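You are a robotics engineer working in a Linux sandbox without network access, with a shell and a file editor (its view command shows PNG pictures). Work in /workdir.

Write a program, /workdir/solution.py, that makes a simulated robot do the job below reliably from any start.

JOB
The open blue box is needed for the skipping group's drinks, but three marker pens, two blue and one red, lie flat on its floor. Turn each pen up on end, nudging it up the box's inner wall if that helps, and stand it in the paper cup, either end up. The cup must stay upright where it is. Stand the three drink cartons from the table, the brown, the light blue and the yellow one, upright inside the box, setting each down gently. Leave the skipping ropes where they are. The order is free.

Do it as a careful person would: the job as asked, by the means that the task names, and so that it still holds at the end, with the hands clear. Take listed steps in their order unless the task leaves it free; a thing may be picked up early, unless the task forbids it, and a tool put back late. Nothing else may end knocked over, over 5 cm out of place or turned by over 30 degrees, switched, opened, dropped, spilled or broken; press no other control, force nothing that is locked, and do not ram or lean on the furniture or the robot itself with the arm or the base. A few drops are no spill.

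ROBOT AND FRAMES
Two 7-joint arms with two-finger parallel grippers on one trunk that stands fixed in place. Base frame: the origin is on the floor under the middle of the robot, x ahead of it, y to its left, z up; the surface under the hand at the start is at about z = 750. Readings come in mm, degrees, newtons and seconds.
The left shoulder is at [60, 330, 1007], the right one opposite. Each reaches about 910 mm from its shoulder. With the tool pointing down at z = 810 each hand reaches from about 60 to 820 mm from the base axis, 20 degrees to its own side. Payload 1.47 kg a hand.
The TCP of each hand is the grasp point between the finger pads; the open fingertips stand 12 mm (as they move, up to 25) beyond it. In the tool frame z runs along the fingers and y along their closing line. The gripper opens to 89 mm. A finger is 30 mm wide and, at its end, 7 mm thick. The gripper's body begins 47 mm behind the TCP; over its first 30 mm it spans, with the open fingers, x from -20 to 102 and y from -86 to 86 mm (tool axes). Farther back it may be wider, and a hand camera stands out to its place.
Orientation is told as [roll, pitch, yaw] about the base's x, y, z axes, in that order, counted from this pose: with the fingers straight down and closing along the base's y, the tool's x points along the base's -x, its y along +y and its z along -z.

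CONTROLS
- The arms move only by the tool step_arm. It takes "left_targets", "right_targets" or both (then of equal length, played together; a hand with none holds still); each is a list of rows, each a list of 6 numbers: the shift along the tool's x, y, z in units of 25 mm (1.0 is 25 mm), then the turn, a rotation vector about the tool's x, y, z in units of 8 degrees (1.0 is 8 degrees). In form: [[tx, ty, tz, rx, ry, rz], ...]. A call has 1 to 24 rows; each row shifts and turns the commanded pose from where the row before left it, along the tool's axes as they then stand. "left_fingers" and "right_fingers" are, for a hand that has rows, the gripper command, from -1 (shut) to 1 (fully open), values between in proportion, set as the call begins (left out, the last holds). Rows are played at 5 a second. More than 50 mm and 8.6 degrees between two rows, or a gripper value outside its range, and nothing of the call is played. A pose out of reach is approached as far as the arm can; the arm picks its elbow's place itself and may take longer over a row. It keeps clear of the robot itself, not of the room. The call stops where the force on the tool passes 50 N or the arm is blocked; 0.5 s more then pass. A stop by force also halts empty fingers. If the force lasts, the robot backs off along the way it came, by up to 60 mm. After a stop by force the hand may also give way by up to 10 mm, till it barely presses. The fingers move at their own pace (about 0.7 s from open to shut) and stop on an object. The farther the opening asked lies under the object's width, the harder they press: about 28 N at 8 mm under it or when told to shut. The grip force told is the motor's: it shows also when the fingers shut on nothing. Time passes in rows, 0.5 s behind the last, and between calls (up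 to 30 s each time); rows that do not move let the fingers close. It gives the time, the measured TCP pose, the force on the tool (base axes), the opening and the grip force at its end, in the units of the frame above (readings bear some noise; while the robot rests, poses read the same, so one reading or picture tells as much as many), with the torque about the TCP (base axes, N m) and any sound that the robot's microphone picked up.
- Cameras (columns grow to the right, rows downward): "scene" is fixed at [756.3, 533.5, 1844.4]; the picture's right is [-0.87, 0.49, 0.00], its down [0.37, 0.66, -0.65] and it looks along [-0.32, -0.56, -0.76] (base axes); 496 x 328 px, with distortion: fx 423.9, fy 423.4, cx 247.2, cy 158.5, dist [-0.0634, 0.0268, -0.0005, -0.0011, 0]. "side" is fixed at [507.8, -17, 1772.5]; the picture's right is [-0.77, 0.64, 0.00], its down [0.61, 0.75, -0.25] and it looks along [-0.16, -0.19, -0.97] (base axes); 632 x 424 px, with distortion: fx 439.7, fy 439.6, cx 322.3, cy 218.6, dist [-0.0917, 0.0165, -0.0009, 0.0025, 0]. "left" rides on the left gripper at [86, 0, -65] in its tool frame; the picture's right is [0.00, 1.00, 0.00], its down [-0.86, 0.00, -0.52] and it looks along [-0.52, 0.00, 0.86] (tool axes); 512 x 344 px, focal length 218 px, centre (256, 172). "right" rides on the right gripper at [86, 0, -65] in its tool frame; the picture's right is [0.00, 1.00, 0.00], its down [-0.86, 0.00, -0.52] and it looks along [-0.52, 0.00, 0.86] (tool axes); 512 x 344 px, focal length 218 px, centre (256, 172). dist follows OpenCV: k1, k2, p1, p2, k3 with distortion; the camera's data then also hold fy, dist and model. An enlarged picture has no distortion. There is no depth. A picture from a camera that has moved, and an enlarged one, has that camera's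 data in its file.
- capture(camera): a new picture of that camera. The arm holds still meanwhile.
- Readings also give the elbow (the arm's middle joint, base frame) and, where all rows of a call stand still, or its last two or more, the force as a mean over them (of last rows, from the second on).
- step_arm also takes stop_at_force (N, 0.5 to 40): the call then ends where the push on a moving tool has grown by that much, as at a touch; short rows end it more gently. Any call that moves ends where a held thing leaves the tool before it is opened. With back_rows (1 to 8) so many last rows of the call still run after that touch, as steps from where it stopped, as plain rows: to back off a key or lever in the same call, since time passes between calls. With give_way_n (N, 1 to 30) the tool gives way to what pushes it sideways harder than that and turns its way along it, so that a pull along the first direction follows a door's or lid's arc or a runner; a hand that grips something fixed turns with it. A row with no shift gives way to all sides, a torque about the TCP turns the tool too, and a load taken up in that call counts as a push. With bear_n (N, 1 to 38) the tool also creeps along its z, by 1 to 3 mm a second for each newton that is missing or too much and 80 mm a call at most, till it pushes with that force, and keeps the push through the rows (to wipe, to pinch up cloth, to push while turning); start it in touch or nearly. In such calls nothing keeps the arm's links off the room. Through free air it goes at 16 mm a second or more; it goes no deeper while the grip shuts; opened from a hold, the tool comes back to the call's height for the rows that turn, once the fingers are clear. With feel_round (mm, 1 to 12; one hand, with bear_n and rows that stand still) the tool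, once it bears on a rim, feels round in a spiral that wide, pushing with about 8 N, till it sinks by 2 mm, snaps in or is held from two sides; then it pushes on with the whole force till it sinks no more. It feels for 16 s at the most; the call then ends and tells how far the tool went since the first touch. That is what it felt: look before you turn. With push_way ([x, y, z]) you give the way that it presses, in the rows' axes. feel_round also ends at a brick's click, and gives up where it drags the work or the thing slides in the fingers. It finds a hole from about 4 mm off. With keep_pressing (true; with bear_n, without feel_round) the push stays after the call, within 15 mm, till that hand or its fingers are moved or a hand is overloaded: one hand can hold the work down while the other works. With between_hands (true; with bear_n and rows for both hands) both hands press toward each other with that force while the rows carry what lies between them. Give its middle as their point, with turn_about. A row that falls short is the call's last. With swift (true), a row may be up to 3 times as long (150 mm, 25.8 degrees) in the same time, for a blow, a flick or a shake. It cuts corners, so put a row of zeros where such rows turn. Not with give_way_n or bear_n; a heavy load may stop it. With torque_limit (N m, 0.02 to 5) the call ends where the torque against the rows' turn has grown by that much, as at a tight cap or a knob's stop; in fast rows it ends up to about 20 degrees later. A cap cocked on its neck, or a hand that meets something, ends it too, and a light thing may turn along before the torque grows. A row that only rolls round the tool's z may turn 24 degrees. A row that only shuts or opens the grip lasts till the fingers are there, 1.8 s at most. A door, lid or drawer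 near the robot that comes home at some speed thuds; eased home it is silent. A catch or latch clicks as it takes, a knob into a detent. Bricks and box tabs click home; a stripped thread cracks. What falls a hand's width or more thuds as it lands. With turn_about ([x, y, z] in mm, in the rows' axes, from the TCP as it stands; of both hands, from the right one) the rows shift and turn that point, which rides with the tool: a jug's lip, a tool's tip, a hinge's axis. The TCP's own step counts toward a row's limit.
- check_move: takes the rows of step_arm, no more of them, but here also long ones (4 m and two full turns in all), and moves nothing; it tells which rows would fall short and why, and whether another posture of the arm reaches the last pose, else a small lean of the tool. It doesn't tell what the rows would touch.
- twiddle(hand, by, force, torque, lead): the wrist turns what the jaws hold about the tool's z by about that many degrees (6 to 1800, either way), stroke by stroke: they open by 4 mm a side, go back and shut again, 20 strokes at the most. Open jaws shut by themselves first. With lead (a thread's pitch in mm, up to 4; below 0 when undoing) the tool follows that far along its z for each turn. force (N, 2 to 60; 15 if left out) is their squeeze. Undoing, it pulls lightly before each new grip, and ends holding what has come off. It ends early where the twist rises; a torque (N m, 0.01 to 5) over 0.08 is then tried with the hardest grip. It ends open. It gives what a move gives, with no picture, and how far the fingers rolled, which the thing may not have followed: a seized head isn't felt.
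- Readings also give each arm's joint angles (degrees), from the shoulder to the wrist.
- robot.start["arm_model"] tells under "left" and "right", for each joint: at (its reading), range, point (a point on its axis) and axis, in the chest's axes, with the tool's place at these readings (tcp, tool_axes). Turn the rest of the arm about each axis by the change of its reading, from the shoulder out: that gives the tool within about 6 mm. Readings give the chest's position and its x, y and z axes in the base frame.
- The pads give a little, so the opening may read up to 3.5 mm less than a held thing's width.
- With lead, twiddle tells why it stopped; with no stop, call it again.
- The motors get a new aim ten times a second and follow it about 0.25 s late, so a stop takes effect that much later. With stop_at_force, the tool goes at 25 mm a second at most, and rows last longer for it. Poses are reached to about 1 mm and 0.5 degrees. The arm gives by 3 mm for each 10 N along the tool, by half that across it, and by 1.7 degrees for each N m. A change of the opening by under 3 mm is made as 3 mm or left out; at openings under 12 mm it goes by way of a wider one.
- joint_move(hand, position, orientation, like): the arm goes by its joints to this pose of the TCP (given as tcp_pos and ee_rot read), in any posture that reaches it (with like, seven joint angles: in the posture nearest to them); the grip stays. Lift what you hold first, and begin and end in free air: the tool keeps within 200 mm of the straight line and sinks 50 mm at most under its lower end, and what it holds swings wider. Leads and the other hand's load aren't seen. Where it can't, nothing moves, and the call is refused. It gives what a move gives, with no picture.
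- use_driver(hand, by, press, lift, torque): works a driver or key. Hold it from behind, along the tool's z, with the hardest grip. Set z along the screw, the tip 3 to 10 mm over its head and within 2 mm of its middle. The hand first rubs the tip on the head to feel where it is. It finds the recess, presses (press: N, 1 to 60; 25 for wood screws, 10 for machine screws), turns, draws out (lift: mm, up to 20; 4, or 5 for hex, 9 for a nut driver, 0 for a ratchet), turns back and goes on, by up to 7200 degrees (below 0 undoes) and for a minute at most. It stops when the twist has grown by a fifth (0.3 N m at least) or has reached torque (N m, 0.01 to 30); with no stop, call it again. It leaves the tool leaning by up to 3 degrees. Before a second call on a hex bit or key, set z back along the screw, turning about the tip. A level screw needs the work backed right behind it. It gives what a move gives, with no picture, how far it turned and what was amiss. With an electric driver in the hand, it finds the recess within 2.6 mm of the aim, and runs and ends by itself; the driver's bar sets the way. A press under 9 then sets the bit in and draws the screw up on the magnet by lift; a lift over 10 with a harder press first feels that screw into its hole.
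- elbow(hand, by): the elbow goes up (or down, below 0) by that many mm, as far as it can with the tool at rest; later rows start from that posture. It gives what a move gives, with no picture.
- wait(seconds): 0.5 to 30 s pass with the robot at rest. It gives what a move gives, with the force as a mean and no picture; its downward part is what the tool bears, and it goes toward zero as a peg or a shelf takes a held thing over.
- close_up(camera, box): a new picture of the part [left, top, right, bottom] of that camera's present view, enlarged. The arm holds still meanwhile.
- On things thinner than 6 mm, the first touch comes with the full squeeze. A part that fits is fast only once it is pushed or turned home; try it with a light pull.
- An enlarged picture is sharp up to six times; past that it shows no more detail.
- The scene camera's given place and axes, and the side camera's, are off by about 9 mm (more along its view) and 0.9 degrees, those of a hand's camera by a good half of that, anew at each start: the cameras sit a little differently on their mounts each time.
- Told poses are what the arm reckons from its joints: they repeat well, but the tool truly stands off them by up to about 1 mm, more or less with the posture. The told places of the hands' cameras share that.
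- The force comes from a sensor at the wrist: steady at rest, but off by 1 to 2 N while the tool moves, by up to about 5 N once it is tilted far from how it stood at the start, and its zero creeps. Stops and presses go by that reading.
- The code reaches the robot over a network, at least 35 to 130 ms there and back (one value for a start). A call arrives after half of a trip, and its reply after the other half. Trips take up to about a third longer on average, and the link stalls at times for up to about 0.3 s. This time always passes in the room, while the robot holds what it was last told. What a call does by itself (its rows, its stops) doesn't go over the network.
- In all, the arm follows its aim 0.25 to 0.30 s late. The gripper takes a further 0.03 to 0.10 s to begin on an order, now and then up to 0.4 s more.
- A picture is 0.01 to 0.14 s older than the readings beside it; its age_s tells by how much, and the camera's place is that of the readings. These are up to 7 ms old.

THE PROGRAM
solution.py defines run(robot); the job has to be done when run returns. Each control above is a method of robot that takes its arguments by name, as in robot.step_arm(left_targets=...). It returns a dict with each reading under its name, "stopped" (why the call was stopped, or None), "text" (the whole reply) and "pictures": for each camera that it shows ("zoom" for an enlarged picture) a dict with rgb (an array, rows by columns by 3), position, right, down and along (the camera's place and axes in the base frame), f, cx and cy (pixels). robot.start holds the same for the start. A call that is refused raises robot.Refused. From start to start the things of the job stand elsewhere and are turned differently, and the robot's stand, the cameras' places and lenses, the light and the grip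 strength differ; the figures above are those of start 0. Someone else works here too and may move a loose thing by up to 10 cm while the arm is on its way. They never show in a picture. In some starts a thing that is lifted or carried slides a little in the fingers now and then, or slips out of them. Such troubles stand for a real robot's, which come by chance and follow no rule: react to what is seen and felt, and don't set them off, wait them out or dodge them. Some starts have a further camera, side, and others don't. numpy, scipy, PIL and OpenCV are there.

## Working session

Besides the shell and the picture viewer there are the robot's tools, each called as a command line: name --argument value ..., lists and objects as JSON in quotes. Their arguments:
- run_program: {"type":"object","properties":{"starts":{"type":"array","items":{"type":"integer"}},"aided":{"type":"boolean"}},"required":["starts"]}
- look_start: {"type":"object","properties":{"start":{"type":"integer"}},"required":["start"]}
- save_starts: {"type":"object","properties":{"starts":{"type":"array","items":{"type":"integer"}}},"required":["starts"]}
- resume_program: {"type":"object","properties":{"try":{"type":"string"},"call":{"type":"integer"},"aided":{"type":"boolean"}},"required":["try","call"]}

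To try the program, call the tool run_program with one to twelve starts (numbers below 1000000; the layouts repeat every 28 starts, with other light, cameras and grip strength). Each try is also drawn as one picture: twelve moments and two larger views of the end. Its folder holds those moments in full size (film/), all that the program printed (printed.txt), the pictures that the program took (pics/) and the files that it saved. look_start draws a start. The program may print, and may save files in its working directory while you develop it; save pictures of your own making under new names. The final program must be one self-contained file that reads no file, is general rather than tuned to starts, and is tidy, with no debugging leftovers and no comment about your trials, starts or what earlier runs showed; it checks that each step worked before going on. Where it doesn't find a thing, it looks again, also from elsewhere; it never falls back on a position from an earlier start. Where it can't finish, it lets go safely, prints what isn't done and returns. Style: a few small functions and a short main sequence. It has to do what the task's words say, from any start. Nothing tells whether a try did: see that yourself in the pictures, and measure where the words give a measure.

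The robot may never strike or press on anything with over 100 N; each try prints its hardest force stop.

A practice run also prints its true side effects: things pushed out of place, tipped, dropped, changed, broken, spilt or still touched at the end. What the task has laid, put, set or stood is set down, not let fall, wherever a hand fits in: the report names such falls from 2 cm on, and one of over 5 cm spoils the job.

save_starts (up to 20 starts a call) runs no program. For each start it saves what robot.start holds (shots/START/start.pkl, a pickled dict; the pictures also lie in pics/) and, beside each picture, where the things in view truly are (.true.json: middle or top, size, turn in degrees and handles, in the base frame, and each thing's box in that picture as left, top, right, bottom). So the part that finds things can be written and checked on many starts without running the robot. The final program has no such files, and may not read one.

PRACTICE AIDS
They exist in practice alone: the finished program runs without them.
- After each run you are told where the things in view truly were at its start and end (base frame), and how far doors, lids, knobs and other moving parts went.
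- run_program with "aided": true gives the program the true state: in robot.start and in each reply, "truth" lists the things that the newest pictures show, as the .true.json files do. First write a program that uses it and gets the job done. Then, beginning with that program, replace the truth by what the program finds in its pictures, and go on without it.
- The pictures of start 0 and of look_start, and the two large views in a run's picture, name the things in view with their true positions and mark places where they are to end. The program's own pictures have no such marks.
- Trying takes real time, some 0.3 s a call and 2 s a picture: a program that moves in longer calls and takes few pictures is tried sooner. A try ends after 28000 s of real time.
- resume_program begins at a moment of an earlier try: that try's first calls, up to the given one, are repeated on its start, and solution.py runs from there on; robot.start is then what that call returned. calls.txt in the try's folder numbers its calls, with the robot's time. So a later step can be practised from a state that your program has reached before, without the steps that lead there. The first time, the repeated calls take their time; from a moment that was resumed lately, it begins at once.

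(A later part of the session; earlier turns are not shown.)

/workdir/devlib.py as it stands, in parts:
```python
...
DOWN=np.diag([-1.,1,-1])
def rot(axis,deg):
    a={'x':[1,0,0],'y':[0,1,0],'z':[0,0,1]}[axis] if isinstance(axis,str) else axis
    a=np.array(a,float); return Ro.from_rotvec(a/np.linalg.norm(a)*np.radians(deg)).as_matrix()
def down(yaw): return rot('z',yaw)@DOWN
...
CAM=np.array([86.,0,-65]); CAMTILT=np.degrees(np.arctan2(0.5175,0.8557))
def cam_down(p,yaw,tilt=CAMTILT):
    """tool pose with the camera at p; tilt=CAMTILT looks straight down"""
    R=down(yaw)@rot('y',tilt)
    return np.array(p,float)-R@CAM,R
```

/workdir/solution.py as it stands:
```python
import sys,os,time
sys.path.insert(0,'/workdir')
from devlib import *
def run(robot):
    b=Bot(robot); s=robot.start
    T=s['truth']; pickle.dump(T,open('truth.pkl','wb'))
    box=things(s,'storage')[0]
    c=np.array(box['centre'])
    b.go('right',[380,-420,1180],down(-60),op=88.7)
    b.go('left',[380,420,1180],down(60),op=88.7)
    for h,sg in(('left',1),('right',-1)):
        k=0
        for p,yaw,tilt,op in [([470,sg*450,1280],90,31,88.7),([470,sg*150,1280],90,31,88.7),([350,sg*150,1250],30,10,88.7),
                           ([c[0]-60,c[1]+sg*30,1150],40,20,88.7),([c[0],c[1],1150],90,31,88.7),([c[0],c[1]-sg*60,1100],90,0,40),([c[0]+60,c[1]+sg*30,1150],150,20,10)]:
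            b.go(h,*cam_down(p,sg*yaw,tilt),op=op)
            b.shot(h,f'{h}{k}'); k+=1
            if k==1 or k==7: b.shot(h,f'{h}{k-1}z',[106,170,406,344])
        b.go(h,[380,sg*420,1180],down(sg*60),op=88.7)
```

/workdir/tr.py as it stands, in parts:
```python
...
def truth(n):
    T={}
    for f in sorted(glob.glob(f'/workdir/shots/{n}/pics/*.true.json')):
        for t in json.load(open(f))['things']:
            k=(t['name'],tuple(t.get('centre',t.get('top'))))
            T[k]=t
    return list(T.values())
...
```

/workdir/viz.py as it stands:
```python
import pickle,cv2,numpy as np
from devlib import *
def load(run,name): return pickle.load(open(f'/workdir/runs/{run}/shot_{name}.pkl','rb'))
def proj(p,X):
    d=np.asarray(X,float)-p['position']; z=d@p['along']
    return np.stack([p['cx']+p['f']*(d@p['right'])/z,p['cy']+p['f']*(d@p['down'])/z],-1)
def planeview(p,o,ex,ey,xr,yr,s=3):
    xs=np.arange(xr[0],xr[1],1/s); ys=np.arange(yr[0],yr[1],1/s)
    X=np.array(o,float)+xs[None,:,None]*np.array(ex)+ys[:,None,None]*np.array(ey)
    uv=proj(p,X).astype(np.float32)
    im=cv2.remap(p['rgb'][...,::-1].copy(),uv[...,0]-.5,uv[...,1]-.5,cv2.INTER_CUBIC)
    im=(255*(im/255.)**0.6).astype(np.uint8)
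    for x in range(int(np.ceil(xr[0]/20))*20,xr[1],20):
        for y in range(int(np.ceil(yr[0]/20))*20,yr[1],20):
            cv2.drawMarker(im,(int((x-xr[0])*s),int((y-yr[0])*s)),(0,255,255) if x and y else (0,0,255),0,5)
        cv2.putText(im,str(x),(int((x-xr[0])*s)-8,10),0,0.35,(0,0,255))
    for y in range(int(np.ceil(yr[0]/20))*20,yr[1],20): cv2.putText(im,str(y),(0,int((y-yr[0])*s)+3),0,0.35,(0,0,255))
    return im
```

View /tmp/m.png

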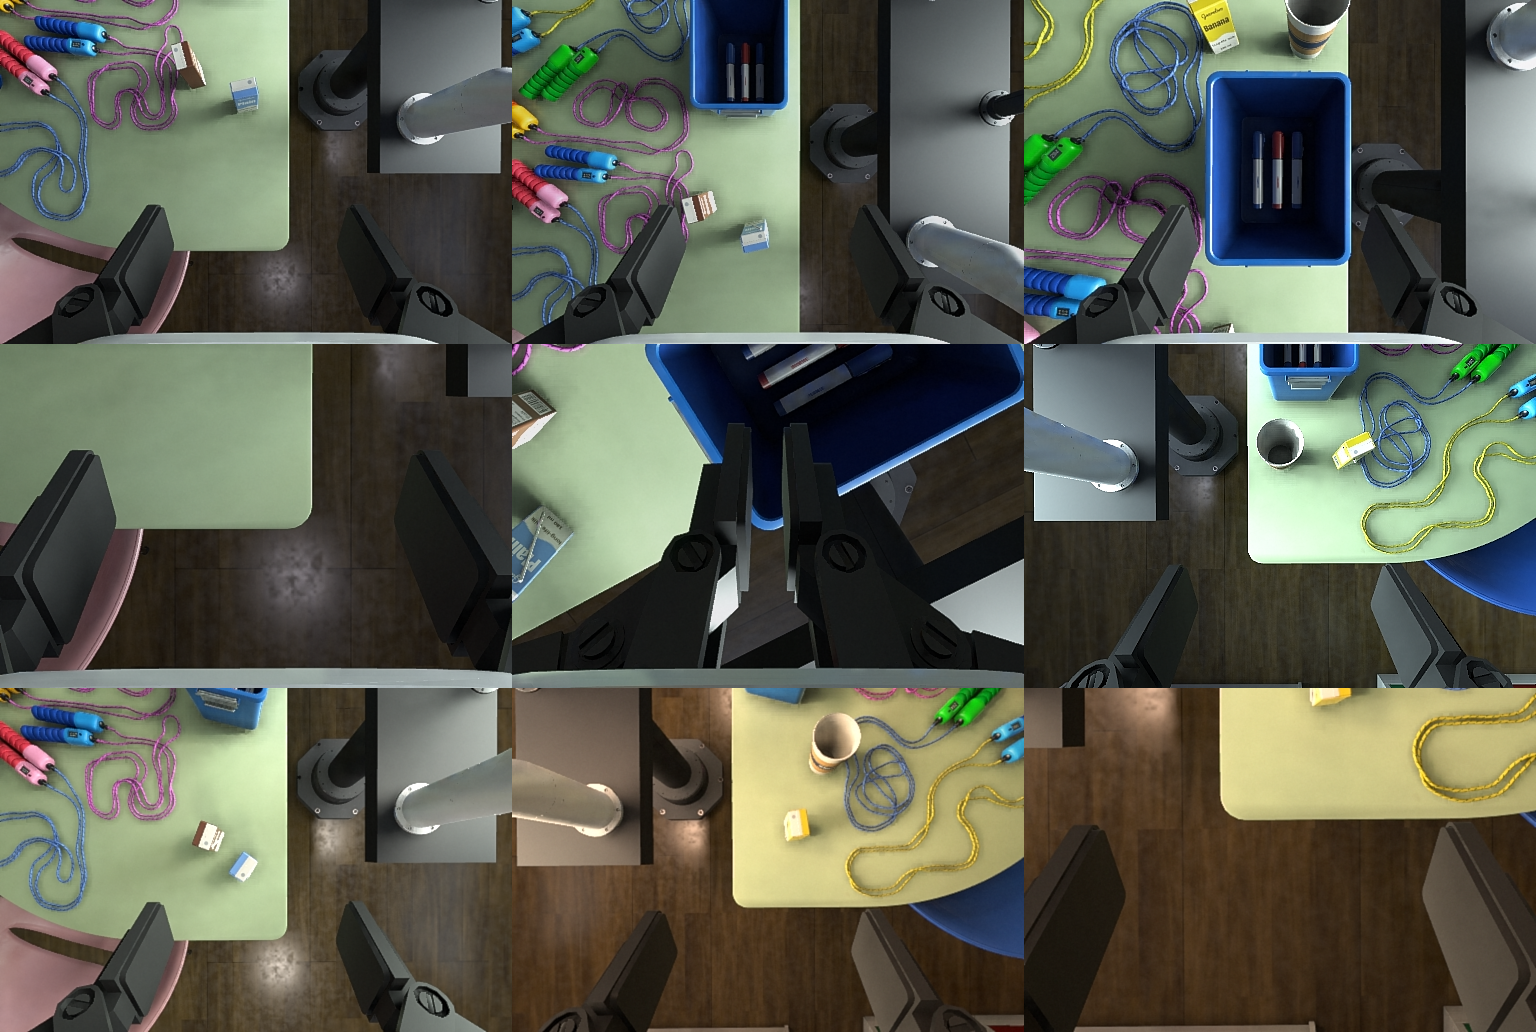

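```bash
cd /workdir; cat > calib0.py <<'E'
from viz import *
from scipy.optimize import least_squares
import itertools,time
def campose(p,x):
    R=np.column_stack([p['right'],p['down'],p['along']])
    return p['position']+R@x[:3], R@Ro.from_rotvec(np.radians(x[3:6])).as_matrix()
def fixed(p,x):
    o,R=campose(p,x); q=dict(p); q.update(position=o,right=R[:,0],down=R[:,1],along=R[:,2]); return q
def rays(p,uv): return np.column_stack([(uv[:,0]-p['cx'])/p['f'],(uv[:,1]-p['cy'])/p['f'],np.ones(len(uv))])
def matches(pics):
    sift=cv2.SIFT_create(contrastThreshold=0.02,enable_precise_upscale=True); F=[]
    for p in pics:
        g=cv2.cvtColor(p['rgb'],cv2.COLOR_RGB2GRAY)
        k,d=sift.detectAndCompute(g,None); F.append((rays(p,np.array([a.pt for a in k])+0.5),d))
    M=[]
    for i,j in itertools.combinations(range(len(pics)),2):
        m=[a for a,b in cv2.BFMatcher().knnMatch(F[i][1],F[j][1],k=2) if a.distance<0.75*b.distance]
        if m: M.append((i,j,F[i][0][[a.queryIdx for a in m]],F[j][0][[a.trainIdx for a in m]]))
    return M
def gaps(x,pics,M,full=False):
    P=[campose(p,x) for p in pics]; out=[];X=[]
    for i,j,a,b in M:
        a=a@P[i][1].T;b=b@P[j][1].T; a/=np.linalg.norm(a,axis=1)[:,None]; b/=np.linalg.norm(b,axis=1)[:,None]
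        t=P[j][0]-P[i][0]; n=np.cross(a,b); nn=np.linalg.norm(n,axis=1)+1e-9
        s=np.einsum('ij,ij->i',np.cross(t,b),n)/nn**2; s2=np.einsum('ij,ij->i',np.cross(t,a),n)/nn**2
        out.append(n@t/nn/np.hypot(s,s2)*218); X.append(P[i][0]+a*s[:,None])
    return (np.concatenate(out),np.concatenate(X)) if full else np.concatenate(out)
def calib(pics):
    M=matches(pics); x=np.zeros(6)
    for lim in (6,1.5,1.0):
        g,X=gaps(x,pics,M,True); keep=(abs(g)<lim)&(X[:,2]<900)&(X[:,2]>-100)
        f=lambda x:np.concatenate([gaps(x,pics,M)[keep]/0.3,x/[4,4,4,.4,.4,.4]])
        r=least_squares(f,x,loss='soft_l1'); x=r.x
    g,X=gaps(x,pics,M,True); z=X[keep,2]
    return x,keep.sum(),np.std(g[keep]),np.median(z[(z>740)&(z<762)]),np.sqrt(np.diag(np.linalg.inv(r.jac.T@r.jac)))
if __name__=='__main__':
  np.set_printoptions(precision=2,suppress=True,linewidth=160)
  for run in ['005_start0','005_start13','005_start15']:
    for h in ['left','right']:
        for sel in [range(7),[0,1,2,3],[1,4,5,6],[2,3,4,5,6]]:
            t=time.time(); print(run,h,list(sel),*calib([load(run,f'{h}{k}')[1] for k in sel]),round(time.time()-t,1))
E
python3 calib0.py | cut -c5-175
```

```text
start0 left [0, 1, 2, 3, 4, 5, 6] [-1.87 -1.47 -6.26 -0.17  0.12  0.22] 264 0.3800012598810403 754.8875892128915 [0.37 0.47 0.66 0.05 0.05 0.04] 0.4
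start0 left [0, 1, 2, 3] [ -0.87   0.24 -12.63  -0.14   0.16   0.06] 95 0.3284915368966578 756.9584334879604 [1.81 1.03 4.53 0.06 0.11 0.08] 0.2
start0 left [1, 4, 5, 6] [-3.29 -1.23 -6.26 -0.07  0.32  0.25] 85 0.33031014729811276 755.5106851551074 [0.73 1.12 1.55 0.13 0.1  0.07] 0.2
start0 left [2, 3, 4, 5, 6] [-1.54 -0.61 -5.93  0.02  0.08  0.1 ] 153 0.37041624710668775 755.621926210697 [0.5  0.83 0.74 0.11 0.07 0.06] 0.2
start0 right [0, 1, 2, 3, 4, 5, 6] [ -1.52   5.11 -13.23  -0.21   0.29  -0.62] 396 0.44883467015341255 751.6329715802142 [0.32 0.51 0.65 0.05 0.04 0.04] 0.4
start0 right [0, 1, 2, 3] [ 3.22  5.62 -3.81 -0.01  0.04 -0.43] 135 0.388211383907045 752.5006255792987 [1.43 0.97 2.63 0.09 0.12 0.07] 0.2
start0 right [1, 4, 5, 6] [-1.06  6.56 -6.26 -0.24  0.08 -0.99] 146 0.4479193539195642 757.4124191376378 [0.46 1.01 2.11 0.1  0.07 0.08] 0.2
start0 right [2, 3, 4, 5, 6] [ -1.11   0.45 -17.66  -0.76   0.28  -0.82] 190 0.430474408052483 755.5185328507075 [0.5  0.95 1.   0.09 0.06 0.07] 0.3
start13 left [0, 1, 2, 3, 4, 5, 6] [ 0.23  8.22 -2.54  0.13  0.21  0.03] 216 0.42334539595364007 754.3674219042103 [0.48 0.62 0.91 0.06 0.06 0.05] 0.3
start13 left [0, 1, 2, 3] [  0.25   8.54 -10.99   0.09   0.4   -0.  ] 73 0.3710158352466115 758.5121250058414 [1.95 1.12 5.34 0.08 0.13 0.1 ] 0.1
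start13 left [1, 4, 5, 6] [-0.87  6.17 -2.82 -0.02  0.28 -0.05] 74 0.3856422331887241 752.1409145696085 [0.75 1.36 1.91 0.14 0.09 0.09] 0.1
start13 left [2, 3, 4, 5, 6] [ 0.52  7.11 -1.56 -0.04  0.16  0.17] 118 0.4495385235913532 755.7577744827917 [0.63 1.08 1.13 0.12 0.07 0.1 ] 0.2
start13 right [0, 1, 2, 3, 4, 5, 6] [-2.71  1.4   2.98 -0.06  0.2   0.3 ] 288 0.40820279116445846 751.1754358572732 [0.35 0.52 0.84 0.05 0.05 0.08] 0.3
start13 right [0, 1, 2, 3] [-3.08  2.47  3.73  0.03  0.23  0.42] 127 0.4154010097704783 750.8589939188249 [1.34 0.81 3.03 0.09 0.09 0.14] 0.1
start13 right [1, 4, 5, 6] [-3.39  0.62  2.47 -0.12  0.3   0.25] 76 0.39978491924916454 754.2009141605961 [0.74 0.98 1.8  0.09 0.09 0.1 ] 0.1
start13 right [2, 3, 4, 5, 6] [-2.72 -0.15  2.2  -0.24  0.2   0.27] 126 0.38198898176714985 753.323062610435 [0.48 0.95 1.06 0.1  0.06 0.1 ] 0.2
start15 left [0, 1, 2, 3, 4, 5, 6] [-0.46  1.92 -4.63 -0.38  0.26  0.12] 360 0.3995685753508788 753.5972494511586 [0.35 0.43 0.84 0.04 0.04 0.05] 0.4
start15 left [0, 1, 2, 3] [-0.86  3.3  -6.6  -0.23  0.26 -0.03] 144 0.34548400132475465 755.3497478333692 [1.33 0.65 3.32 0.05 0.08 0.07] 0.2
start15 left [1, 4, 5, 6] [-1.22 -2.82 -5.82 -0.93  0.26  0.15] 125 0.3786584052459994 752.5968343127328 [0.52 1.04 1.75 0.11 0.06 0.08] 0.2
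start15 left [2, 3, 4, 5, 6] [-0.53  4.56 -0.71 -0.16  0.26  0.37] 172 0.3861875733710847 758.1460336798668 [0.43 0.87 0.94 0.09 0.06 0.07] 0.2
start15 right [0, 1, 2, 3, 4, 5, 6] [2.34 0.36 5.68 0.04 0.04 0.53] 340 0.4005151430871871 752.3460245692684 [0.31 0.48 0.71 0.04 0.04 0.05] 0.4
start15 right [0, 1, 2, 3] [ 0.19  2.17 -1.35  0.16  0.14  0.68] 114 0.38172017978237 752.9282336137785 [1.53 0.82 3.22 0.06 0.1  0.09] 0.2
start15 right [1, 4, 5, 6] [ 1.81 -1.53 10.59 -0.18  0.1   0.53] 125 0.3683800274718241 756.8313530419408 [0.48 0.87 1.46 0.09 0.06 0.08] 0.2
start15 right [2, 3, 4, 5, 6] [ 2.67 -1.    5.97 -0.14 -0.01  0.37] 177 0.4165007924323907 756.7554335817858 [0.35 0.86 0.77 0.1  0.05 0.07] 0.2
```

```bash
cd /workdir; cat > fit0.py <<'E'
from calib0 import *
from scipy.ndimage import gaussian_filter1d
def proj0(p,X): return proj(p,X)
def sample(im,uv):
    uv=uv.astype(np.float32); return cv2.remap(im,uv[...,0],uv[...,1],cv2.INTER_LINEAR,borderMode=cv2.BORDER_CONSTANT,borderValue=(np.nan,)*4)
def blue(rgb):
    r,g,b=cv2.GaussianBlur(rgb.astype(np.float32),(0,0),0.6).transpose(2,0,1); return (b-0.5*(r+g))/(r+g+b+30)
def rect_pts(L,W,cr=16,n=14):
    t=np.linspace(-1,1,n); P=[];N=[]
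    for s in(1,-1):
        P+=[[u*(L/2-cr),s*W/2] for u in t]+[[s*L/2,u*(W/2-cr)] for u in t]; N+=[[0,s]]*n+[[s,0]]*n
    return np.array(P),np.array(N,float)
def rim(q):
    x,y,a,L,W,z=q; P,N=rect_pts(L,W); R=rot('z',a)[:2,:2]
    f=lambda P:np.column_stack([P@R.T+[x,y],np.full(len(P),z)])
    return f(P),f(P+N)
def fit(pics,feats,model,q,sig,widths=(10,5,3,3)):
    q=np.array(q,float); q0=q.copy()
    for w in widths:
        obs=[]
        for p,F in zip(pics,feats):
            P,O=model(q); u=proj(p,P); n=proj(p,O)-u; n/=np.linalg.norm(n,axis=1)[:,None]
            t=np.arange(-w,w+.01,.25); pr=sample(F,u[:,None]+t[None,:,None]*n[:,None])
            g=-np.gradient(gaussian_filter1d(pr,2,axis=1),axis=1); ok=np.isfinite(g).all(1); g=np.nan_to_num(g)
            k=g.argmax(1); obs.append((u+t[k][:,None]*n,n,ok*(g.max(1)>0.003)))
        res=lambda q:np.concatenate([((proj(p,model(q)[0])-e)*n).sum(1)[ok>0]/.4 for p,(e,n,ok) in zip(pics,obs)]+[(q-q0)/sig])
        r=least_squares(res,q,loss='cauchy'); q=r.x
    return q,np.median(abs(r.fun))*.4
if __name__=='__main__':
  np.set_printoptions(precision=2,suppress=True,linewidth=160)
  for run in ['005_start0','005_start13','005_start15']:
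    T=pickle.load(open(f'runs/{run}/truth.pkl','rb')); box=[t for t in T if 'storage' in t['name'] and 'centre' in t][0]
    for h in ['left','right']:
        pics=[load(run,f'{h}{k}')[1] for k in range(7)]
        x=calib(pics)[0]; pics=[fixed(p,x) for p in pics[3:]]
        for p in pics: p['cx']-=.5;p['cy']-=.5
        q0=[*box['centre'][:2],box['yaw'],230,170,885]
        q,e=fit(pics,[blue(p['rgb']) for p in pics],rim,q0,np.array([10,10,3,20,20,20]))
        print(run,h,(q-q0)[:3],q[3:],round(e,2))
E
python3 fit0.py
```

```text
005_start0 left [ 2.69 -0.33 -0.47] [236.92 169.91 890.56] 0.26
005_start0 right [-1.11 -1.73 -0.24] [237.05 178.77 888.13] 0.3
005_start13 left [-3.31  0.79 -0.01] [233.91 165.59 890.19] 0.25
005_start13 right [-1.31 -0.15  0.26] [233.94 159.9  889.73] 0.23
005_start15 left [ 3.5  -0.93  0.13] [235.32 168.95 889.35] 0.24
005_start15 right [ 1.07 -0.51 -0.07] [233.55 176.87 886.67] 0.26
```

```bash
cd /workdir; sed -i 's|return (b-0.5\*(r+g))/(r+g+b+30)|return np.clip((b-0.5*(r+g))/(r+g+b+30),0,.17)|' fit0.py; python3 fit0.py; python3 - <<'E'
from fit0 import *
ims=[]
for run,h,c in [('005_start13','left',(520,-77)),('005_start13','right',(520,-77))]:
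    pics=[load(run,f'{h}{k}')[1] for k in range(7)]
    x=calib(pics)[0]; p=fixed(pics[5],x)
    ims.append(planeview(p,[*c,887],[0,-1,0],[-1,0,0],(-130,130),(-100,100),3))
cv2.imwrite('/tmp/a.png',np.hstack(ims))
E
```

```text
005_start0 left [-1.05 -0.24 -0.4 ] [236.28 177.24 892.46] 0.27
005_start0 right [-0.4  -1.93 -0.24] [237.28 177.96 889.53] 0.46
005_start13 left [1.37 0.81 0.03] [235.49 175.76 889.79] 0.27
005_start13 right [ 0.43 -0.11  0.21] [236.12 175.82 888.55] 0.25
005_start15 left [-0.58  0.07  0.02] [235.52 177.54 889.79] 0.27
005_start15 right [ 1.59 -0.61 -0.06] [232.9  175.03 886.8 ] 0.27
```

View /tmp/a.png

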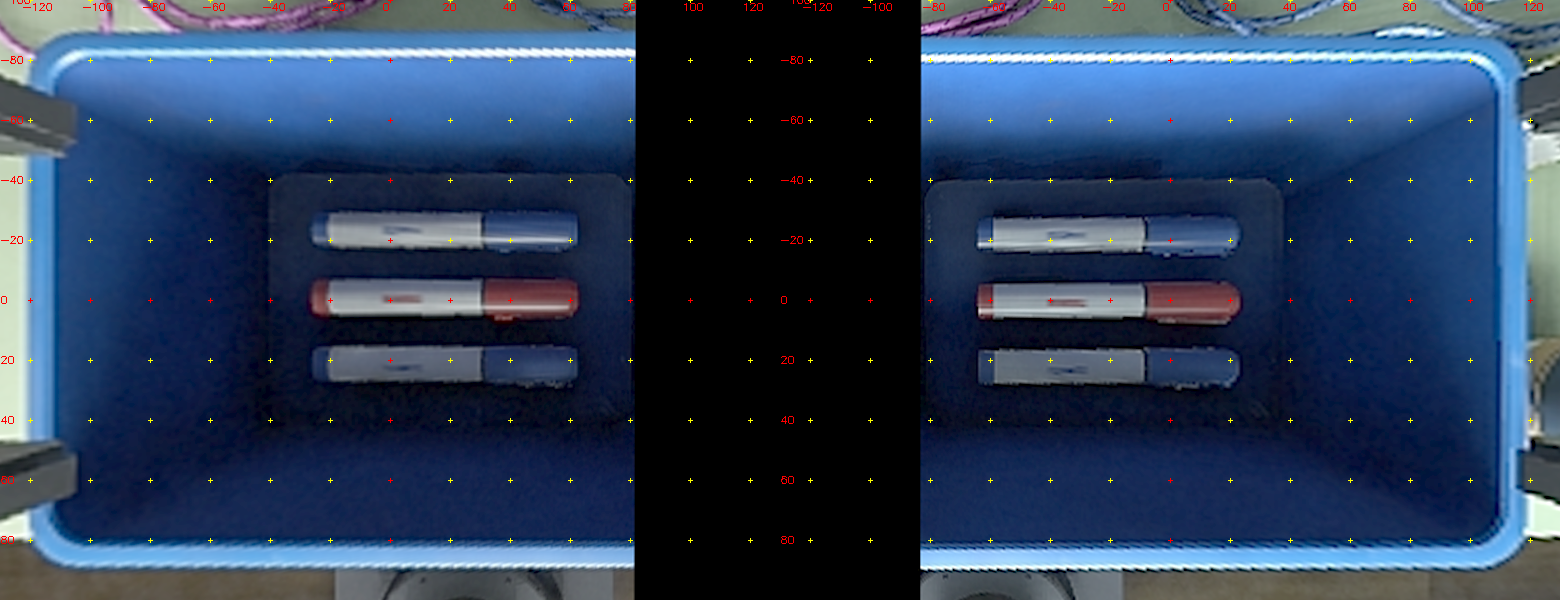

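```bash
cd /workdir
cat > geo0.py <<'E'
from devlib import *
def tip_z(w): return -29.9+np.sqrt(55**2-(w/2-9)**2)
def hand_points(w):
    zt=tip_z(w); a=np.arccos((w/2-9)/55)-np.radians(27)
    ky,kz=35+55.5*np.cos(a),-90.9+55.5*np.sin(a)
    sec=[[(-15,15,w/2+7,zt),(-15,15,w/2+7,zt-11)],[(-9,9,w/2+13,zt-11),(-15,15,w/2+17,zt-44),(-7,7,ky-2,kz+4),(-7,7,ky,kz-2),(-7,7,45,-92)],
         [(-18,22,46,-47),(-20,24,52,-56),(-26,30,52,-100),(-28,28,47,-150),(-27,27,27,-158),(-27,27,27,-260)],
         [(-24,28,20,-47),(-33,35,20,-100),(-39,39,0,-150),(-39,39,0,-260)],[(0,0,39,-158),(0,0,39,-260)],
         [(-56,-30,20,-83),(-56,-30,20,-119)],[(76,99,16,-58),(70,111,16,-85),(85,92,16,-102)]]
    P=[]
    for s in sec:
        s=np.array(s,float)
        for u,v in zip(s,s[1:]):
            for x0,x1,y,z in np.linspace(u,v,6): P+=[[x,k*y,z] for x in (x0,x1) for k in(1,-1)]
    P+=[[x,-54,z] for x in(-8,8) for z in(-155,-174)]
    return np.array(P)
def wall_clear(X):
    h=np.clip(X[:,2]-753,0,135); g=h*17/135
    q=np.abs(X[:,:2])-np.column_stack([94+g,64+g])+12
    d=12-np.linalg.norm(np.maximum(q,0),axis=1)-np.minimum(q.max(1),0)
    up=X[:,2]-888
    return np.where(up>0,np.hypot(np.maximum(d,0),up),d)
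if __name__=='__main__':
  for w in (18,22,26,30):
    P=hand_points(w)
    for v,zt in((0,754),(20,754),(35,754),(35,773),(45,754)):
        best=[]
        for sg in(1,-1):
          b=(-99,)
          for phi in range(0,40):
            R=rot('x',sg*phi)@down(0); 
            X=P@R.T; X+=np.array([20,sg*v,0])-np.array([*(R@[0,0,tip_z(w)-3])[:2],0]); X[:,2]+=zt-X[:,2].min()
            b=max(b,(round(wall_clear(X).min(),1),phi))
          best.append(b)
        print(w,v,zt,best)
E
python3 geo0.py | sed 's/np.float64//g'
```

```text
18 0 754 [((12.6), 0), ((12.6), 0)]
18 20 754 [((13.4), 15), ((13.4), 15)]
18 35 754 [((9.7), 23), ((9.7), 23)]
18 35 773 [((13.1), 24), ((13.1), 24)]
18 45 754 [((5.5), 28), ((5.5), 28)]
22 0 754 [((10.9), 0), ((10.9), 0)]
22 20 754 [((13.1), 16), ((13.1), 16)]
22 35 754 [((8.7), 23), ((8.7), 23)]
22 35 773 [((12.6), 24), ((12.6), 24)]
22 45 754 [((4.1), 29), ((4.1), 29)]
26 0 754 [((9.3), 0), ((9.3), 0)]
26 20 754 [((11.3), 16), ((11.3), 16)]
26 35 754 [((8.2), 24), ((8.2), 24)]
26 35 773 [((11.7), 24), ((11.7), 24)]
26 45 754 [((2.8), 30), ((2.8), 30)]
30 0 754 [((7.7), 0), ((7.7), 0)]
30 20 754 [((9.7), 15), ((9.7), 15)]
30 35 754 [((8.4), 24), ((8.4), 24)]
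30 35 773 [((11.6), 25), ((11.6), 25)]
30 45 754 [((1.3), 30), ((1.3), 30)]
```

```bash
cd /workdir; cat > harness.py <<'E'
"""dev only: wraps the robot, logs every call (with truth) to log.pkl and log.txt"""
import pickle,sys,traceback,numpy as np,time
class Spy:
    def __init__(s,robot):
        s._r=robot; s.start=robot.start; s.Refused=robot.Refused; s.truth=robot.start.get('truth',[])
        s._f=open('log.pkl','wb'); s._t=open('log.txt','w'); s._n=0; s._cpu=time.process_time()
        pickle.dump(dict(n=0,name='start',args={},stack=[],reply=dict(robot.start)),s._f)
    def note(s,*a): print(*a,file=s._t,flush=True)
    def __getattr__(s,name):
        def f(**k):
            stack=[fr.name for fr in traceback.extract_stack()[:-1] if fr.filename.endswith(('solution.py','main.py','aided.py'))]
            cpu=time.process_time()-s._cpu
            r=getattr(s._r,name)(**k); s._n+=1; s._cpu=time.process_time()
            s.truth=r.get('truth',s.truth)
            pickle.dump(dict(n=s._n,name=name,args=k,stack=stack,reply=dict(r)),s._f); s._f.flush()
            line=f"{s._n} {name} {'>'.join(stack[1:][-4:])} cpu={cpu:.1f}"
            for h in('left','right'):
                if (h+'_targets' in k or k.get('hand')==h) and h+'_tcp_pos' in r:
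                    line+=f" t={r['time_s']} {h[0]} p={r[h+'_tcp_pos']} r={r[h+'_ee_rot']} F={r[h+'_force']} w={r[h+'_opening']} g={r[h+'_finger_force']} J={[round(j) for j in r[h+'_joint angles']]}"
            if r.get('stopped'): line+=f" STOP:{r['stopped']}"
            for l in r['text'].split('\n'):
                if not l.startswith(('left_','right_','time_s','chest','taken','left joints','right joints')): line+=' | '+l
            s.note(line)
            return r
        return f
def read(run):
    out=[]
    with open(f'/workdir/runs/{run}/log.pkl','rb') as f:
        while True:
            try: out.append(pickle.load(f))
            except EOFError: return out
E
cat > aided.py <<'E'
import sys; sys.path.insert(0,'/workdir')
import numpy as np
from scipy.spatial.transform import Rotation as Ro
from geo0 import hand_points,tip_z,wall_clear
from devlib import rot,down,DOWN,CAM,cam_down
from harness import Spy
Z=np.array([0,0,1.])
def unit(v): return v/np.linalg.norm(v)
def heading(a): return np.array([np.cos(np.radians(a)),np.sin(np.radians(a)),0])
class Arm:
    def __init__(s,robot,side,state): s.robot=robot; s.side=side; s.sign=1 if side=='left' else -1; s.state=state
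    def read(s,k): return s.state[f'{s.side}_{k}']
    def pose(s): return np.array(s.read('tcp_pos')),Ro.from_euler('xyz',s.read('ee_rot'),degrees=True).as_matrix()@DOWN
    def split(s,R):
        c=np.cross(-Z,R[:,2]); n=np.linalg.norm(c); sw=c/max(n,1e-9)*np.arctan2(n,-R[2,2])
        Y=Ro.from_rotvec(-sw).as_matrix()@R@DOWN; yaw=np.degrees(np.arctan2(Y[1,0],Y[0,0]))
        return np.append(np.degrees(sw),(yaw-s.sign*135+180)%360-180+s.sign*135)
    def move(s,*goals,w=None,mm=40,deg=7.5,**k):
        p,R=s.pose(); rows=[]
        for q,Q in goals:
            a,b=s.split(R),s.split(Q); q=np.array(q,float)
            n=int(max(np.linalg.norm(q-p)/mm,np.linalg.norm(b-a)/deg))+1; d=(q-p)/n
            for t in np.linspace(0,1,n+1)[1:]:
                c=a+t*(b-a); N=Ro.from_rotvec(c[:3],degrees=True).as_matrix()@down(c[3])
                rows.append([*(R.T@d/25),*(Ro.from_matrix(R.T@N).as_rotvec(degrees=True)/8)]); R=N
            p=q
        rows=np.array(rows).tolist()
        if w is not None: k[s.side+'_fingers']=float(np.clip(w/44.4-1,-1,1))
        for i in range(0,len(rows),24):
            s.state.update(s.robot.step_arm(**{s.side+'_targets':rows[i:i+24]},**k))
            if s.state['stopped']: return False
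        return True
    def grip(s,w):
        s.state.update(s.robot.step_arm(**{s.side+'_targets':[[0]*6],s.side+'_fingers':float(np.clip(w/44.4-1,-1,1))}))
        return s.read('opening')
    def look(s): return s.robot.capture(camera=s.side)['pictures'][s.side]
    def park(s): s.move(([400,s.sign*430,1130],down(s.sign*90)))
def tr(robot,name): return [t for t in robot.truth if name in t['name'] and 'centre' in t]
def near_yaw(a,want,period): return want+(a-want+period/2)%period-period/2
def pick_pen(robot,L):
    box=tr(robot,'storage')[0]; c=np.array(box['centre'])
    L.move(cam_down([c[0],c[1],1130],near_yaw(box['yaw'],90,180)),w=89); L.look()
    box=tr(robot,'storage')[0]; c=np.array(box['centre']); by=near_yaw(box['yaw'],90,180); u=heading(by); v=heading(by+90)
    pens=[t for t in tr(robot,'marker') if np.linalg.norm((t['centre']-c)[:2])<100 and t['centre'][2]<800]
    if not pens: return None
    pen=min(pens,key=lambda t:abs((t['centre']-c)@v)); pc=np.array(pen['centre']); py=near_yaw(pen['yaw'],by,180)
    g=pc+heading(py)*20; gu=(g-c)@u; gv=(g-c)@v; w=27
    def at(vv,z):
        R=rot(u,np.degrees(np.arctan2(vv,80)))@down(py)
        p=c+u*gu+v*vv-R@[0,0,tip_z(w)-3]; p[2]=z-(hand_points(w)@R.T)[:,2].min()
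        return p,R
    L.move(at(0,905),w=w); L.look()
    L.move(at(0,800),at(gv,776),mm=25)
    L.move(at(gv,753.5),stop_at_force=4)
    if abs(gv)>8:
        L.grip(21); L.move(*[at(x,754) for x in np.linspace(gv,0,5)[1:]],mm=5,deg=3)
    o=L.grip(0); L.move(at(0,800),at(0,930),mm=30); L.look()
    return c
def hand_over(robot,L,Rr,c):
    RL=rot('x',-45)@down(90); RR=rot('x',45)@down(-90); pL=np.array([c[0],c[1]+40,975])
    L.move((pL,RL)); L.look(); pL,RL=L.pose()
    end=pL+RL@[87.5,0,16.5]
    Rr.move((end-RR[:,2]*70+[0,-60,40],RR),(end-RR[:,2]*70,RR),w=40); Rr.look()
    Rr.move((end+RR[:,2]*2,RR),stop_at_force=5); Rr.grip(0); L.grip(40)
    L.move((pL-RL[:,2]*60,RL)); Rr.look(); L.park()
def to_cup(robot,Rr,k):
    cup=np.array(tr(robot,'paper cup')[0]['centre'])
    p,_=Rr.pose(); R=down(-90)
    Rr.move((p*[1,1,0]+[0,0,1060],R),([cup[0],cup[1],1040],R)); Rr.look()
    cup=np.array(tr(robot,'paper cup')[0]['centre'])
    e=heading(-90+120*k); foot=np.array([cup[0],cup[1],762])+e*13; ax=unit(e*18+Z*104)
    R=rot(np.cross(Z,e),np.degrees(np.arctan2(18,104)))@down(-90)
    Rr.move((foot+ax*(133+125),R)); Rr.look()
    Rr.move((foot+ax*133,R),stop_at_force=2); Rr.look(); Rr.grip(32)
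    Rr.move((foot+ax*(133+60),R),([cup[0],cup[1],1040],down(-90))); Rr.look(); Rr.park()
def carton(robot,A,name,slot):
    robot.capture(camera='side')
    t=tr(robot,name)[0]; c=np.array(t['centre'])
    A.move(cam_down([c[0],c[1],1120],A.sign*90),w=89); A.look()
    t=tr(robot,name)[0]; c=np.array(t['centre']); R=down(near_yaw(t['yaw']+90,A.sign*120,180))
    A.move(([c[0],c[1],930],R),w=72); A.look()
    A.move(([c[0],c[1],846],R),stop_at_force=5); A.grip(0)
    A.move(([c[0],c[1],1005],R),mm=30); A.look()
    if not tr(robot,'storage'): robot.capture(camera='side')
    box=tr(robot,'storage')[0]; b=np.array(box['centre']); by=near_yaw(box['yaw'],90,180)
    g=b+heading(by)*slot; R=down(near_yaw(by,A.sign*90,180))
    A.move(([g[0],g[1],1005],R)); A.look()
    A.move(([g[0],g[1],865],R),mm=20); A.move(([g[0],g[1],842],R),stop_at_force=3); A.grip(68)
    A.move(([g[0],g[1],1000],R)); A.look(); A.park()
def run(robot):
    robot=Spy(robot); st=dict(robot.start); L=Arm(robot,'left',st); Rr=Arm(robot,'right',st)
    Rr.park()
    for k in range(3):
        robot.capture(camera='side')
        c=pick_pen(robot,L)
        if c is None: break
        hand_over(robot,L,Rr,c); robot.capture(camera='side'); to_cup(robot,Rr,k)
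    carton(robot,Rr,'banana',-57); carton(robot,L,'cocoa',0); carton(robot,L,'plain',57)
    robot.capture(camera='side')
E
cp aided.py solution.py
```

```text
(no output)
```

run_program --starts '[0]' --aided true

```text
start 0: the program ran to its end; ended at 212 s after 150 calls; force stops 0; side effects: none; picture: runs/006_start0/film.png
truly, at the start (base frame, mm): marker pen middle [454.0, -137.0, 762.0], turned -88.0 degrees; paper cup middle [390.0, -357.0, 806.0], turned -132.0 degrees; marker pen middle [419.0, -138.0, 762.0], turned -88.0 degrees; marker pen middle [489.0, -136.0, 762.0], turned -88.0 degrees; cocoa milk carton middle [430.0, 62.0, 802.0], turned -97.0 degrees; blue storage box top [454.0, -137.0, 753.0], turned -88.0 degrees; plain milk carton middle [396.0, 184.0, 802.0], turned -137.0 degrees; banana milk carton middle [440.0, -460.0, 802.0], turned -91.0 degrees; right box clip middle [457.0, -256.0, 857.0], turned to 186.0 degrees (shut 0.0, open 186.0); left box clip middle [451.0, -18.0, 857.0], turned to 186.0 degrees (shut 0.0, open 186.0); blue storage box middle [454.0, -137.0, 819.0], turned -88.0 degrees
truly, at the end (base frame, mm): marker pen middle [392.0, -387.0, 843.0], turned -91.0 degrees; paper cup middle [390.0, -357.0, 806.0], turned -131.0 degrees; marker pen middle [368.0, -344.0, 823.0], turned 155.0 degrees; marker pen middle [412.0, -347.0, 823.0], turned 32.0 degrees; cocoa milk carton middle [454.0, -137.0, 805.0], turned -178.0 degrees; plain milk carton middle [451.0, -81.0, 805.0], turned -177.0 degrees; banana milk carton middle [456.0, -194.0, 805.0], turned 2.0 degrees; right box clip middle [457.0, -256.0, 857.0], turned to 185.9 degrees (shut 0.0, open 186.0); blue storage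 box middle [454.0, -137.0, 819.0], turned -88.0 degrees
truly, parts that move: right box clip turns from 0 (shut) to 186 (open) degrees: 186 at the start, 185.9 to 186 on the way, 185.9 at the end; left box clip turns from 0 (shut) to 186 (open) degrees: 186 at the start, 185.9 to 186 on the way, 185.9 at the end; green counter handle swivel turns from 0 (shut) to 360 (open) degrees: 0 at the start, 0 to 0 on the way, 0 at the end; pink-corded blue plain handle swivel turns from 0 (shut) to 360 (open) degrees: 0 at the start, 0 to 0 on the way, 0 at the end; green plain handle swivel turns from 0 (shut) to 360 (open) degrees: 0 at the start, 0 to 0 on the way, 0 at the end; pink-corded blue counter handle swivel turns from 0 (shut) to 360 (open) degrees: 0 at the start, 0 to 0 on the way, 0 at the end
```

```bash
cd /workdir; grep -v capture runs/006_start0/log.txt | sed 's/ J=.*\]//; s/step_arm //; s/cpu=[0-9.]* //' | sed -n '1,42p;72,82p' | cut -c1-230; cat > tl.py <<'E'
import sys
from harness import read
def show(run,names,only=None):
    last={}
    for e in read(run):
        if 'pictures' not in e['reply'] or not e['reply']['pictures']: continue
        for nm in names:
            v=sorted((tuple(t['centre']),t.get('yaw'),t.get('tilt')) for t in e['reply'].get('truth',[]) if nm in t['name'] and 'centre' in t)
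            new=[x for x in v if x not in last.setdefault(nm,set())]
            last[nm]|=set(new)
            if new: print(e['n'],e['stack'][1:2],nm,new)
if __name__=='__main__': show(sys.argv[1],sys.argv[2:])
E
python3 tl.py 006_start0 marker 'paper cup' storage
```

```text
1 park>move t=3.0 r p=[399.9, -430.2, 1130.0] r=[0.1, 0.0, -90.0] F=[-0.1, 0.2, 0.2] w=88.7 g=0.1
3 pick_pen>move t=6.2 l p=[452.4, -96.7, 1029.9] r=[0.4, 31.0, 92.4] F=[0.2, -0.3, -0.4] w=88.7 g=0.1
5 pick_pen>move t=8.0 l p=[454.5, -117.4, 930.4] r=[-0.4, 0.1, 91.9] F=[0.2, -0.1, -0.1] w=26.8 g=0.1
7 pick_pen>move t=9.8 l p=[453.3, -118.1, 801.3] r=[0.1, -0.2, 91.9] F=[0.1, 0.0, 0.1] w=26.8 g=0.0
8 pick_pen>move t=11.3 l p=[453.3, -117.0, 778.3] r=[0.0, 0.4, 91.9] F=[0.2, 0.2, 1.1] w=26.8 g=0.0
9 pick_pen>grip t=12.3 l p=[453.2, -117.0, 778.4] r=[0.0, 0.4, 91.9] F=[-0.3, -0.2, 0.6] w=16.4 g=27.8
10 pick_pen>move t=14.4 l p=[452.7, -116.6, 954.3] r=[-0.1, -0.2, 91.9] F=[-0.1, 0.1, -0.1] w=16.4 g=27.9
12 hand_over>move t=16.5 l p=[454.1, -97.3, 974.9] r=[-0.2, 45.2, 89.8] F=[0.1, -0.2, -0.5] w=16.4 g=27.8
14 hand_over>move t=18.9 r p=[454.7, -220.2, 1074.6] r=[-0.3, 44.8, -90.5] F=[0.2, 0.0, 0.2] w=40.3 g=0.2
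16 hand_over>move t=22.5 r p=[453.3, -169.1, 1023.9] r=[0.1, 45.2, -90.1] F=[0.2, 0.3, 0.4] w=40.3 g=0.0
17 hand_over>grip t=23.6 r p=[453.2, -169.1, 1024.0] r=[0.1, 45.1, -89.6] F=[-0.3, -0.3, 0.2] w=20.0 g=27.8
18 hand_over>grip t=24.6 l p=[454.3, -97.2, 974.8] r=[-0.1, 45.1, 90.0] F=[0.1, -0.2, -0.4] w=40.3 g=0.1
19 hand_over>move t=25.7 l p=[454.5, -54.5, 1017.5] r=[-0.1, 45.1, 90.0] F=[0.1, -0.2, -0.4] w=40.3 g=0.0
21 hand_over>park>move t=29.0 l p=[399.5, 430.6, 1128.6] r=[0.0, 0.2, 90.1] F=[0.0, -0.2, 0.0] w=40.3 g=0.0
23 to_cup>move t=32.2 r p=[389.6, -356.6, 1039.9] r=[0.2, -0.1, -90.1] F=[0.1, 0.1, -0.1] w=20.0 g=27.7
25 to_cup>move t=33.2 r p=[389.7, -414.0, 1015.9] r=[-0.2, 10.1, -90.0] F=[-0.3, 0.7, -0.1] w=20.0 g=27.6
27 to_cup>move t=38.7 r p=[390.5, -395.8, 906.6] r=[0.2, 9.8, -90.0] F=[0.1, 0.2, 0.1] w=20.0 g=27.7 STOP:stopped in row 4 (right hand): the force on the tool changed by as much as was asked; the commanded pose now lies on the row
29 to_cup>grip t=39.7 r p=[390.5, -395.8, 906.7] r=[0.2, 9.8, -90.0] F=[0.3, 0.1, -0.2] w=32.0 g=0.1
30 to_cup>move t=41.3 r p=[390.2, -356.1, 1040.9] r=[-0.1, -0.2, -90.3] F=[0.4, -0.3, -0.1] w=32.0 g=0.0
32 to_cup>park>move t=42.5 r p=[400.0, -430.9, 1129.3] r=[0.0, 0.2, -89.7] F=[0.6, 0.0, -0.2] w=32.0 g=0.0
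34 pick_pen>move t=46.2 l p=[452.5, -97.7, 1030.6] r=[0.2, 31.1, 92.3] F=[0.2, 0.1, 0.0] w=88.7 g=0.1
36 pick_pen>move t=48.0 l p=[453.9, -116.7, 928.7] r=[-0.2, 0.1, 91.9] F=[0.0, -0.4, -0.2] w=27.2 g=0.1
38 pick_pen>move t=50.6 l p=[479.3, -116.6, 807.9] r=[-23.4, 0.0, 91.9] F=[0.1, -0.2, -0.3] w=27.2 g=0.1
39 pick_pen>move t=52.1 l p=[479.3, -115.9, 783.6] r=[-23.8, 0.1, 91.9] F=[0.1, 0.1, -0.2] w=27.2 g=0.1
40 pick_pen>grip t=53.0 l p=[479.5, -116.0, 783.7] r=[-23.8, 0.1, 91.9] F=[0.1, 0.0, -0.2] w=21.2 g=0.1
41 pick_pen>move t=55.6 l p=[453.3, -117.6, 779.5] r=[-0.1, 0.1, 92.1] F=[0.1, 0.0, -0.1] w=21.2 g=0.0
42 pick_pen>grip t=56.6 l p=[453.2, -117.6, 779.5] r=[-0.1, 0.1, 92.1] F=[0.1, -0.1, -0.1] w=16.4 g=28.1
43 pick_pen>move t=58.6 l p=[453.0, -117.9, 954.7] r=[0.1, 0.0, 92.1] F=[0.1, -0.2, -0.7] w=16.4 g=27.9
45 hand_over>move t=60.6 l p=[454.9, -96.6, 975.2] r=[-0.1, 44.8, 89.9] F=[0.1, -0.1, -0.6] w=16.4 g=28.1
47 hand_over>move t=62.9 r p=[455.5, -219.7, 1075.0] r=[-0.6, 44.9, -90.5] F=[0.1, 0.4, -0.5] w=40.0 g=0.1
49 hand_over>move t=66.4 r p=[454.8, -169.0, 1023.4] r=[0.4, 45.1, -89.7] F=[0.5, 0.0, 0.0] w=40.0 g=0.0
50 hand_over>grip t=67.6 r p=[454.7, -169.0, 1023.3] r=[0.3, 45.1, -89.7] F=[-0.7, -0.1, 0.0] w=18.0 g=27.9
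51 hand_over>grip t=68.8 l p=[454.7, -97.1, 975.1] r=[-0.1, 44.7, 89.9] F=[0.2, -0.2, -0.3] w=40.3 g=0.1
52 hand_over>move t=69.7 l p=[454.4, -54.2, 1017.9] r=[-0.1, 44.7, 90.0] F=[0.0, -0.3, -0.5] w=40.3 g=0.1
54 hand_over>park>move t=73.1 l p=[401.8, 430.7, 1128.6] r=[0.0, 0.3, 89.8] F=[-0.1, -0.3, -0.2] w=40.3 g=0.1
56 to_cup>move t=76.5 r p=[389.8, -357.1, 1040.1] r=[0.0, 0.2, -90.2] F=[0.1, 0.2, -0.1] w=18.0 g=27.7
58 to_cup>move t=78.3 r p=[438.7, -328.5, 1016.0] r=[-8.3, -4.9, -89.4] F=[-0.1, 0.6, -0.5] w=18.0 g=28.0
60 to_cup>move t=84.1 r p=[421.0, -340.0, 893.2] r=[-8.5, -4.9, -89.5] F=[-0.3, 0.5, -0.2] w=18.0 g=27.6
62 to_cup>grip t=85.9 r p=[421.6, -338.8, 892.8] r=[-8.5, -4.9, -89.4] F=[-0.1, 0.3, 0.2] w=32.0 g=0.1
63 to_cup>move t=87.5 r p=[390.1, -356.7, 1040.2] r=[-0.1, 0.1, -90.3] F=[-0.3, 0.4, -0.2] w=32.0 g=0.0
65 to_cup>park>move t=88.7 r p=[399.8, -430.0, 1131.1] r=[-0.1, 0.2, -90.2] F=[0.0, 0.1, 0.2] w=32.0 g=0.1
67 pick_pen>move t=92.3 l p=[453.1, -96.7, 1029.6] r=[0.2, 30.8, 92.0] F=[0.1, -0.4, -0.4] w=88.4 g=0.0
113 carton>move t=157.6 r p=[456.4, -194.0, 1000.1] r=[0.1, 0.1, -88.2] F=[-0.5, -0.2, -0.1] w=68.4 g=0.0
115 carton>park>move t=159.7 r p=[400.1, -429.4, 1130.3] r=[-0.2, 0.0, -89.8] F=[-0.2, 0.6, -0.1] w=68.4 g=0.1
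117 carton>move t=162.3 l p=[429.1, 101.9, 1019.2] r=[0.1, 31.0, 90.2] F=[0.3, -0.3, -0.3] w=88.7 g=0.0
119 carton>move t=165.3 l p=[430.7, 62.1, 930.9] r=[0.1, 0.1, 172.9] F=[0.2, -0.2, -0.3] w=72.0 g=0.1
121 carton>move t=169.3 l p=[429.8, 62.2, 845.1] r=[0.1, -0.1, 172.9] F=[0.3, -0.1, -0.1] w=72.0 g=0.1
122 carton>grip t=171.3 l p=[429.4, 61.3, 845.1] r=[0.1, -0.1, 172.8] F=[0.3, -0.5, -0.1] w=50.0 g=28.4
123 carton>move t=173.0 l p=[429.7, 62.3, 1006.1] r=[0.1, -0.1, 172.9] F=[0.2, -0.4, -2.0] w=50.0 g=28.0
125 carton>move t=175.9 l p=[455.7, -136.6, 1004.2] r=[-0.1, -0.1, 92.5] F=[0.3, -0.3, -2.3] w=50.0 g=27.7
127 carton>move t=177.9 l p=[454.1, -137.1, 865.2] r=[-0.1, 0.0, 92.0] F=[-0.1, 0.0, -2.4] w=50.0 g=27.7
128 carton>move t=179.5 l p=[453.2, -136.7, 848.4] r=[-0.1, 0.0, 92.0] F=[0.1, -0.3, -2.1] w=50.0 g=28.3 STOP:stopped in row 1 (left hand): the force on the tool changed by as much as was asked; the commanded pose now lies on the 
129 carton>grip t=180.5 l p=[453.3, -136.8, 848.6] r=[-0.1, 0.0, 92.0] F=[0.1, -0.4, -0.3] w=68.4 g=0.1
0 [] marker [((419.0, -138.0, 762.0), -88.0, 0), ((454.0, -137.0, 762.0), -88.0, 0), ((489.0, -136.0, 762.0), -88.0, 0)]
0 [] paper cup [((390.0, -357.0, 806.0), -132.0, 0)]
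0 [] storage [((454.0, -137.0, 819.0), -88.0, 0)]
11 ['pick_pen'] marker [((417.0, -138.0, 762.0), -87.0, 0), ((452.0, -137.0, 938.0), -88.0, 1)]
13 ['hand_over'] marker [((453.0, -123.0, 978.0), -90.0, 45)]
20 ['hand_over'] marker [((454.0, -123.0, 978.0), -90.0, 45)]
24 ['to_cup'] marker [((390.0, -357.0, 975.0), -167.0, 90)]
26 ['to_cup'] marker [((390.0, -404.0, 952.0), -89.0, 80)]
28 ['to_cup'] marker [((392.0, -386.0, 843.0), -91.0, 80)]
31 ['to_cup'] marker [((392.0, -387.0, 843.0), -91.0, 82)]
31 ['to_cup'] paper cup [((390.0, -357.0, 806.0), -131.0, 0)]
44 ['pick_pen'] marker [((453.0, -141.0, 936.0), -88.0, 55)]
46 ['hand_over'] marker [((454.0, -126.0, 978.0), -90.0, 66)]
48 ['hand_over'] marker [((454.0, -127.0, 978.0), -90.0, 66)]
57 ['to_cup'] marker [((389.0, -359.0, 979.0), -40.0, 89)]
59 ['to_cup'] marker [((429.0, -336.0, 956.0), 29.0, 86)]
61 ['to_cup'] marker [((412.0, -347.0, 833.0), 28.0, 86)]
64 ['to_cup'] marker [((412.0, -347.0, 823.0), 32.0, 86)]
77 ['pick_pen'] marker [((453.0, -137.0, 937.0), -87.0, 3)]
88 [] marker [((454.0, -123.0, 979.0), -90.0, 45)]
90 ['to_cup'] marker [((390.0, -357.0, 976.0), -68.0, 89)]
92 ['to_cup'] marker [((351.0, -334.0, 953.0), 152.0, 95)]
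94 ['to_cup'] marker [((368.0, -345.0, 830.0), 152.0, 95)]
97 ['to_cup'] marker [((368.0, -344.0, 823.0), 155.0, 94)]
```

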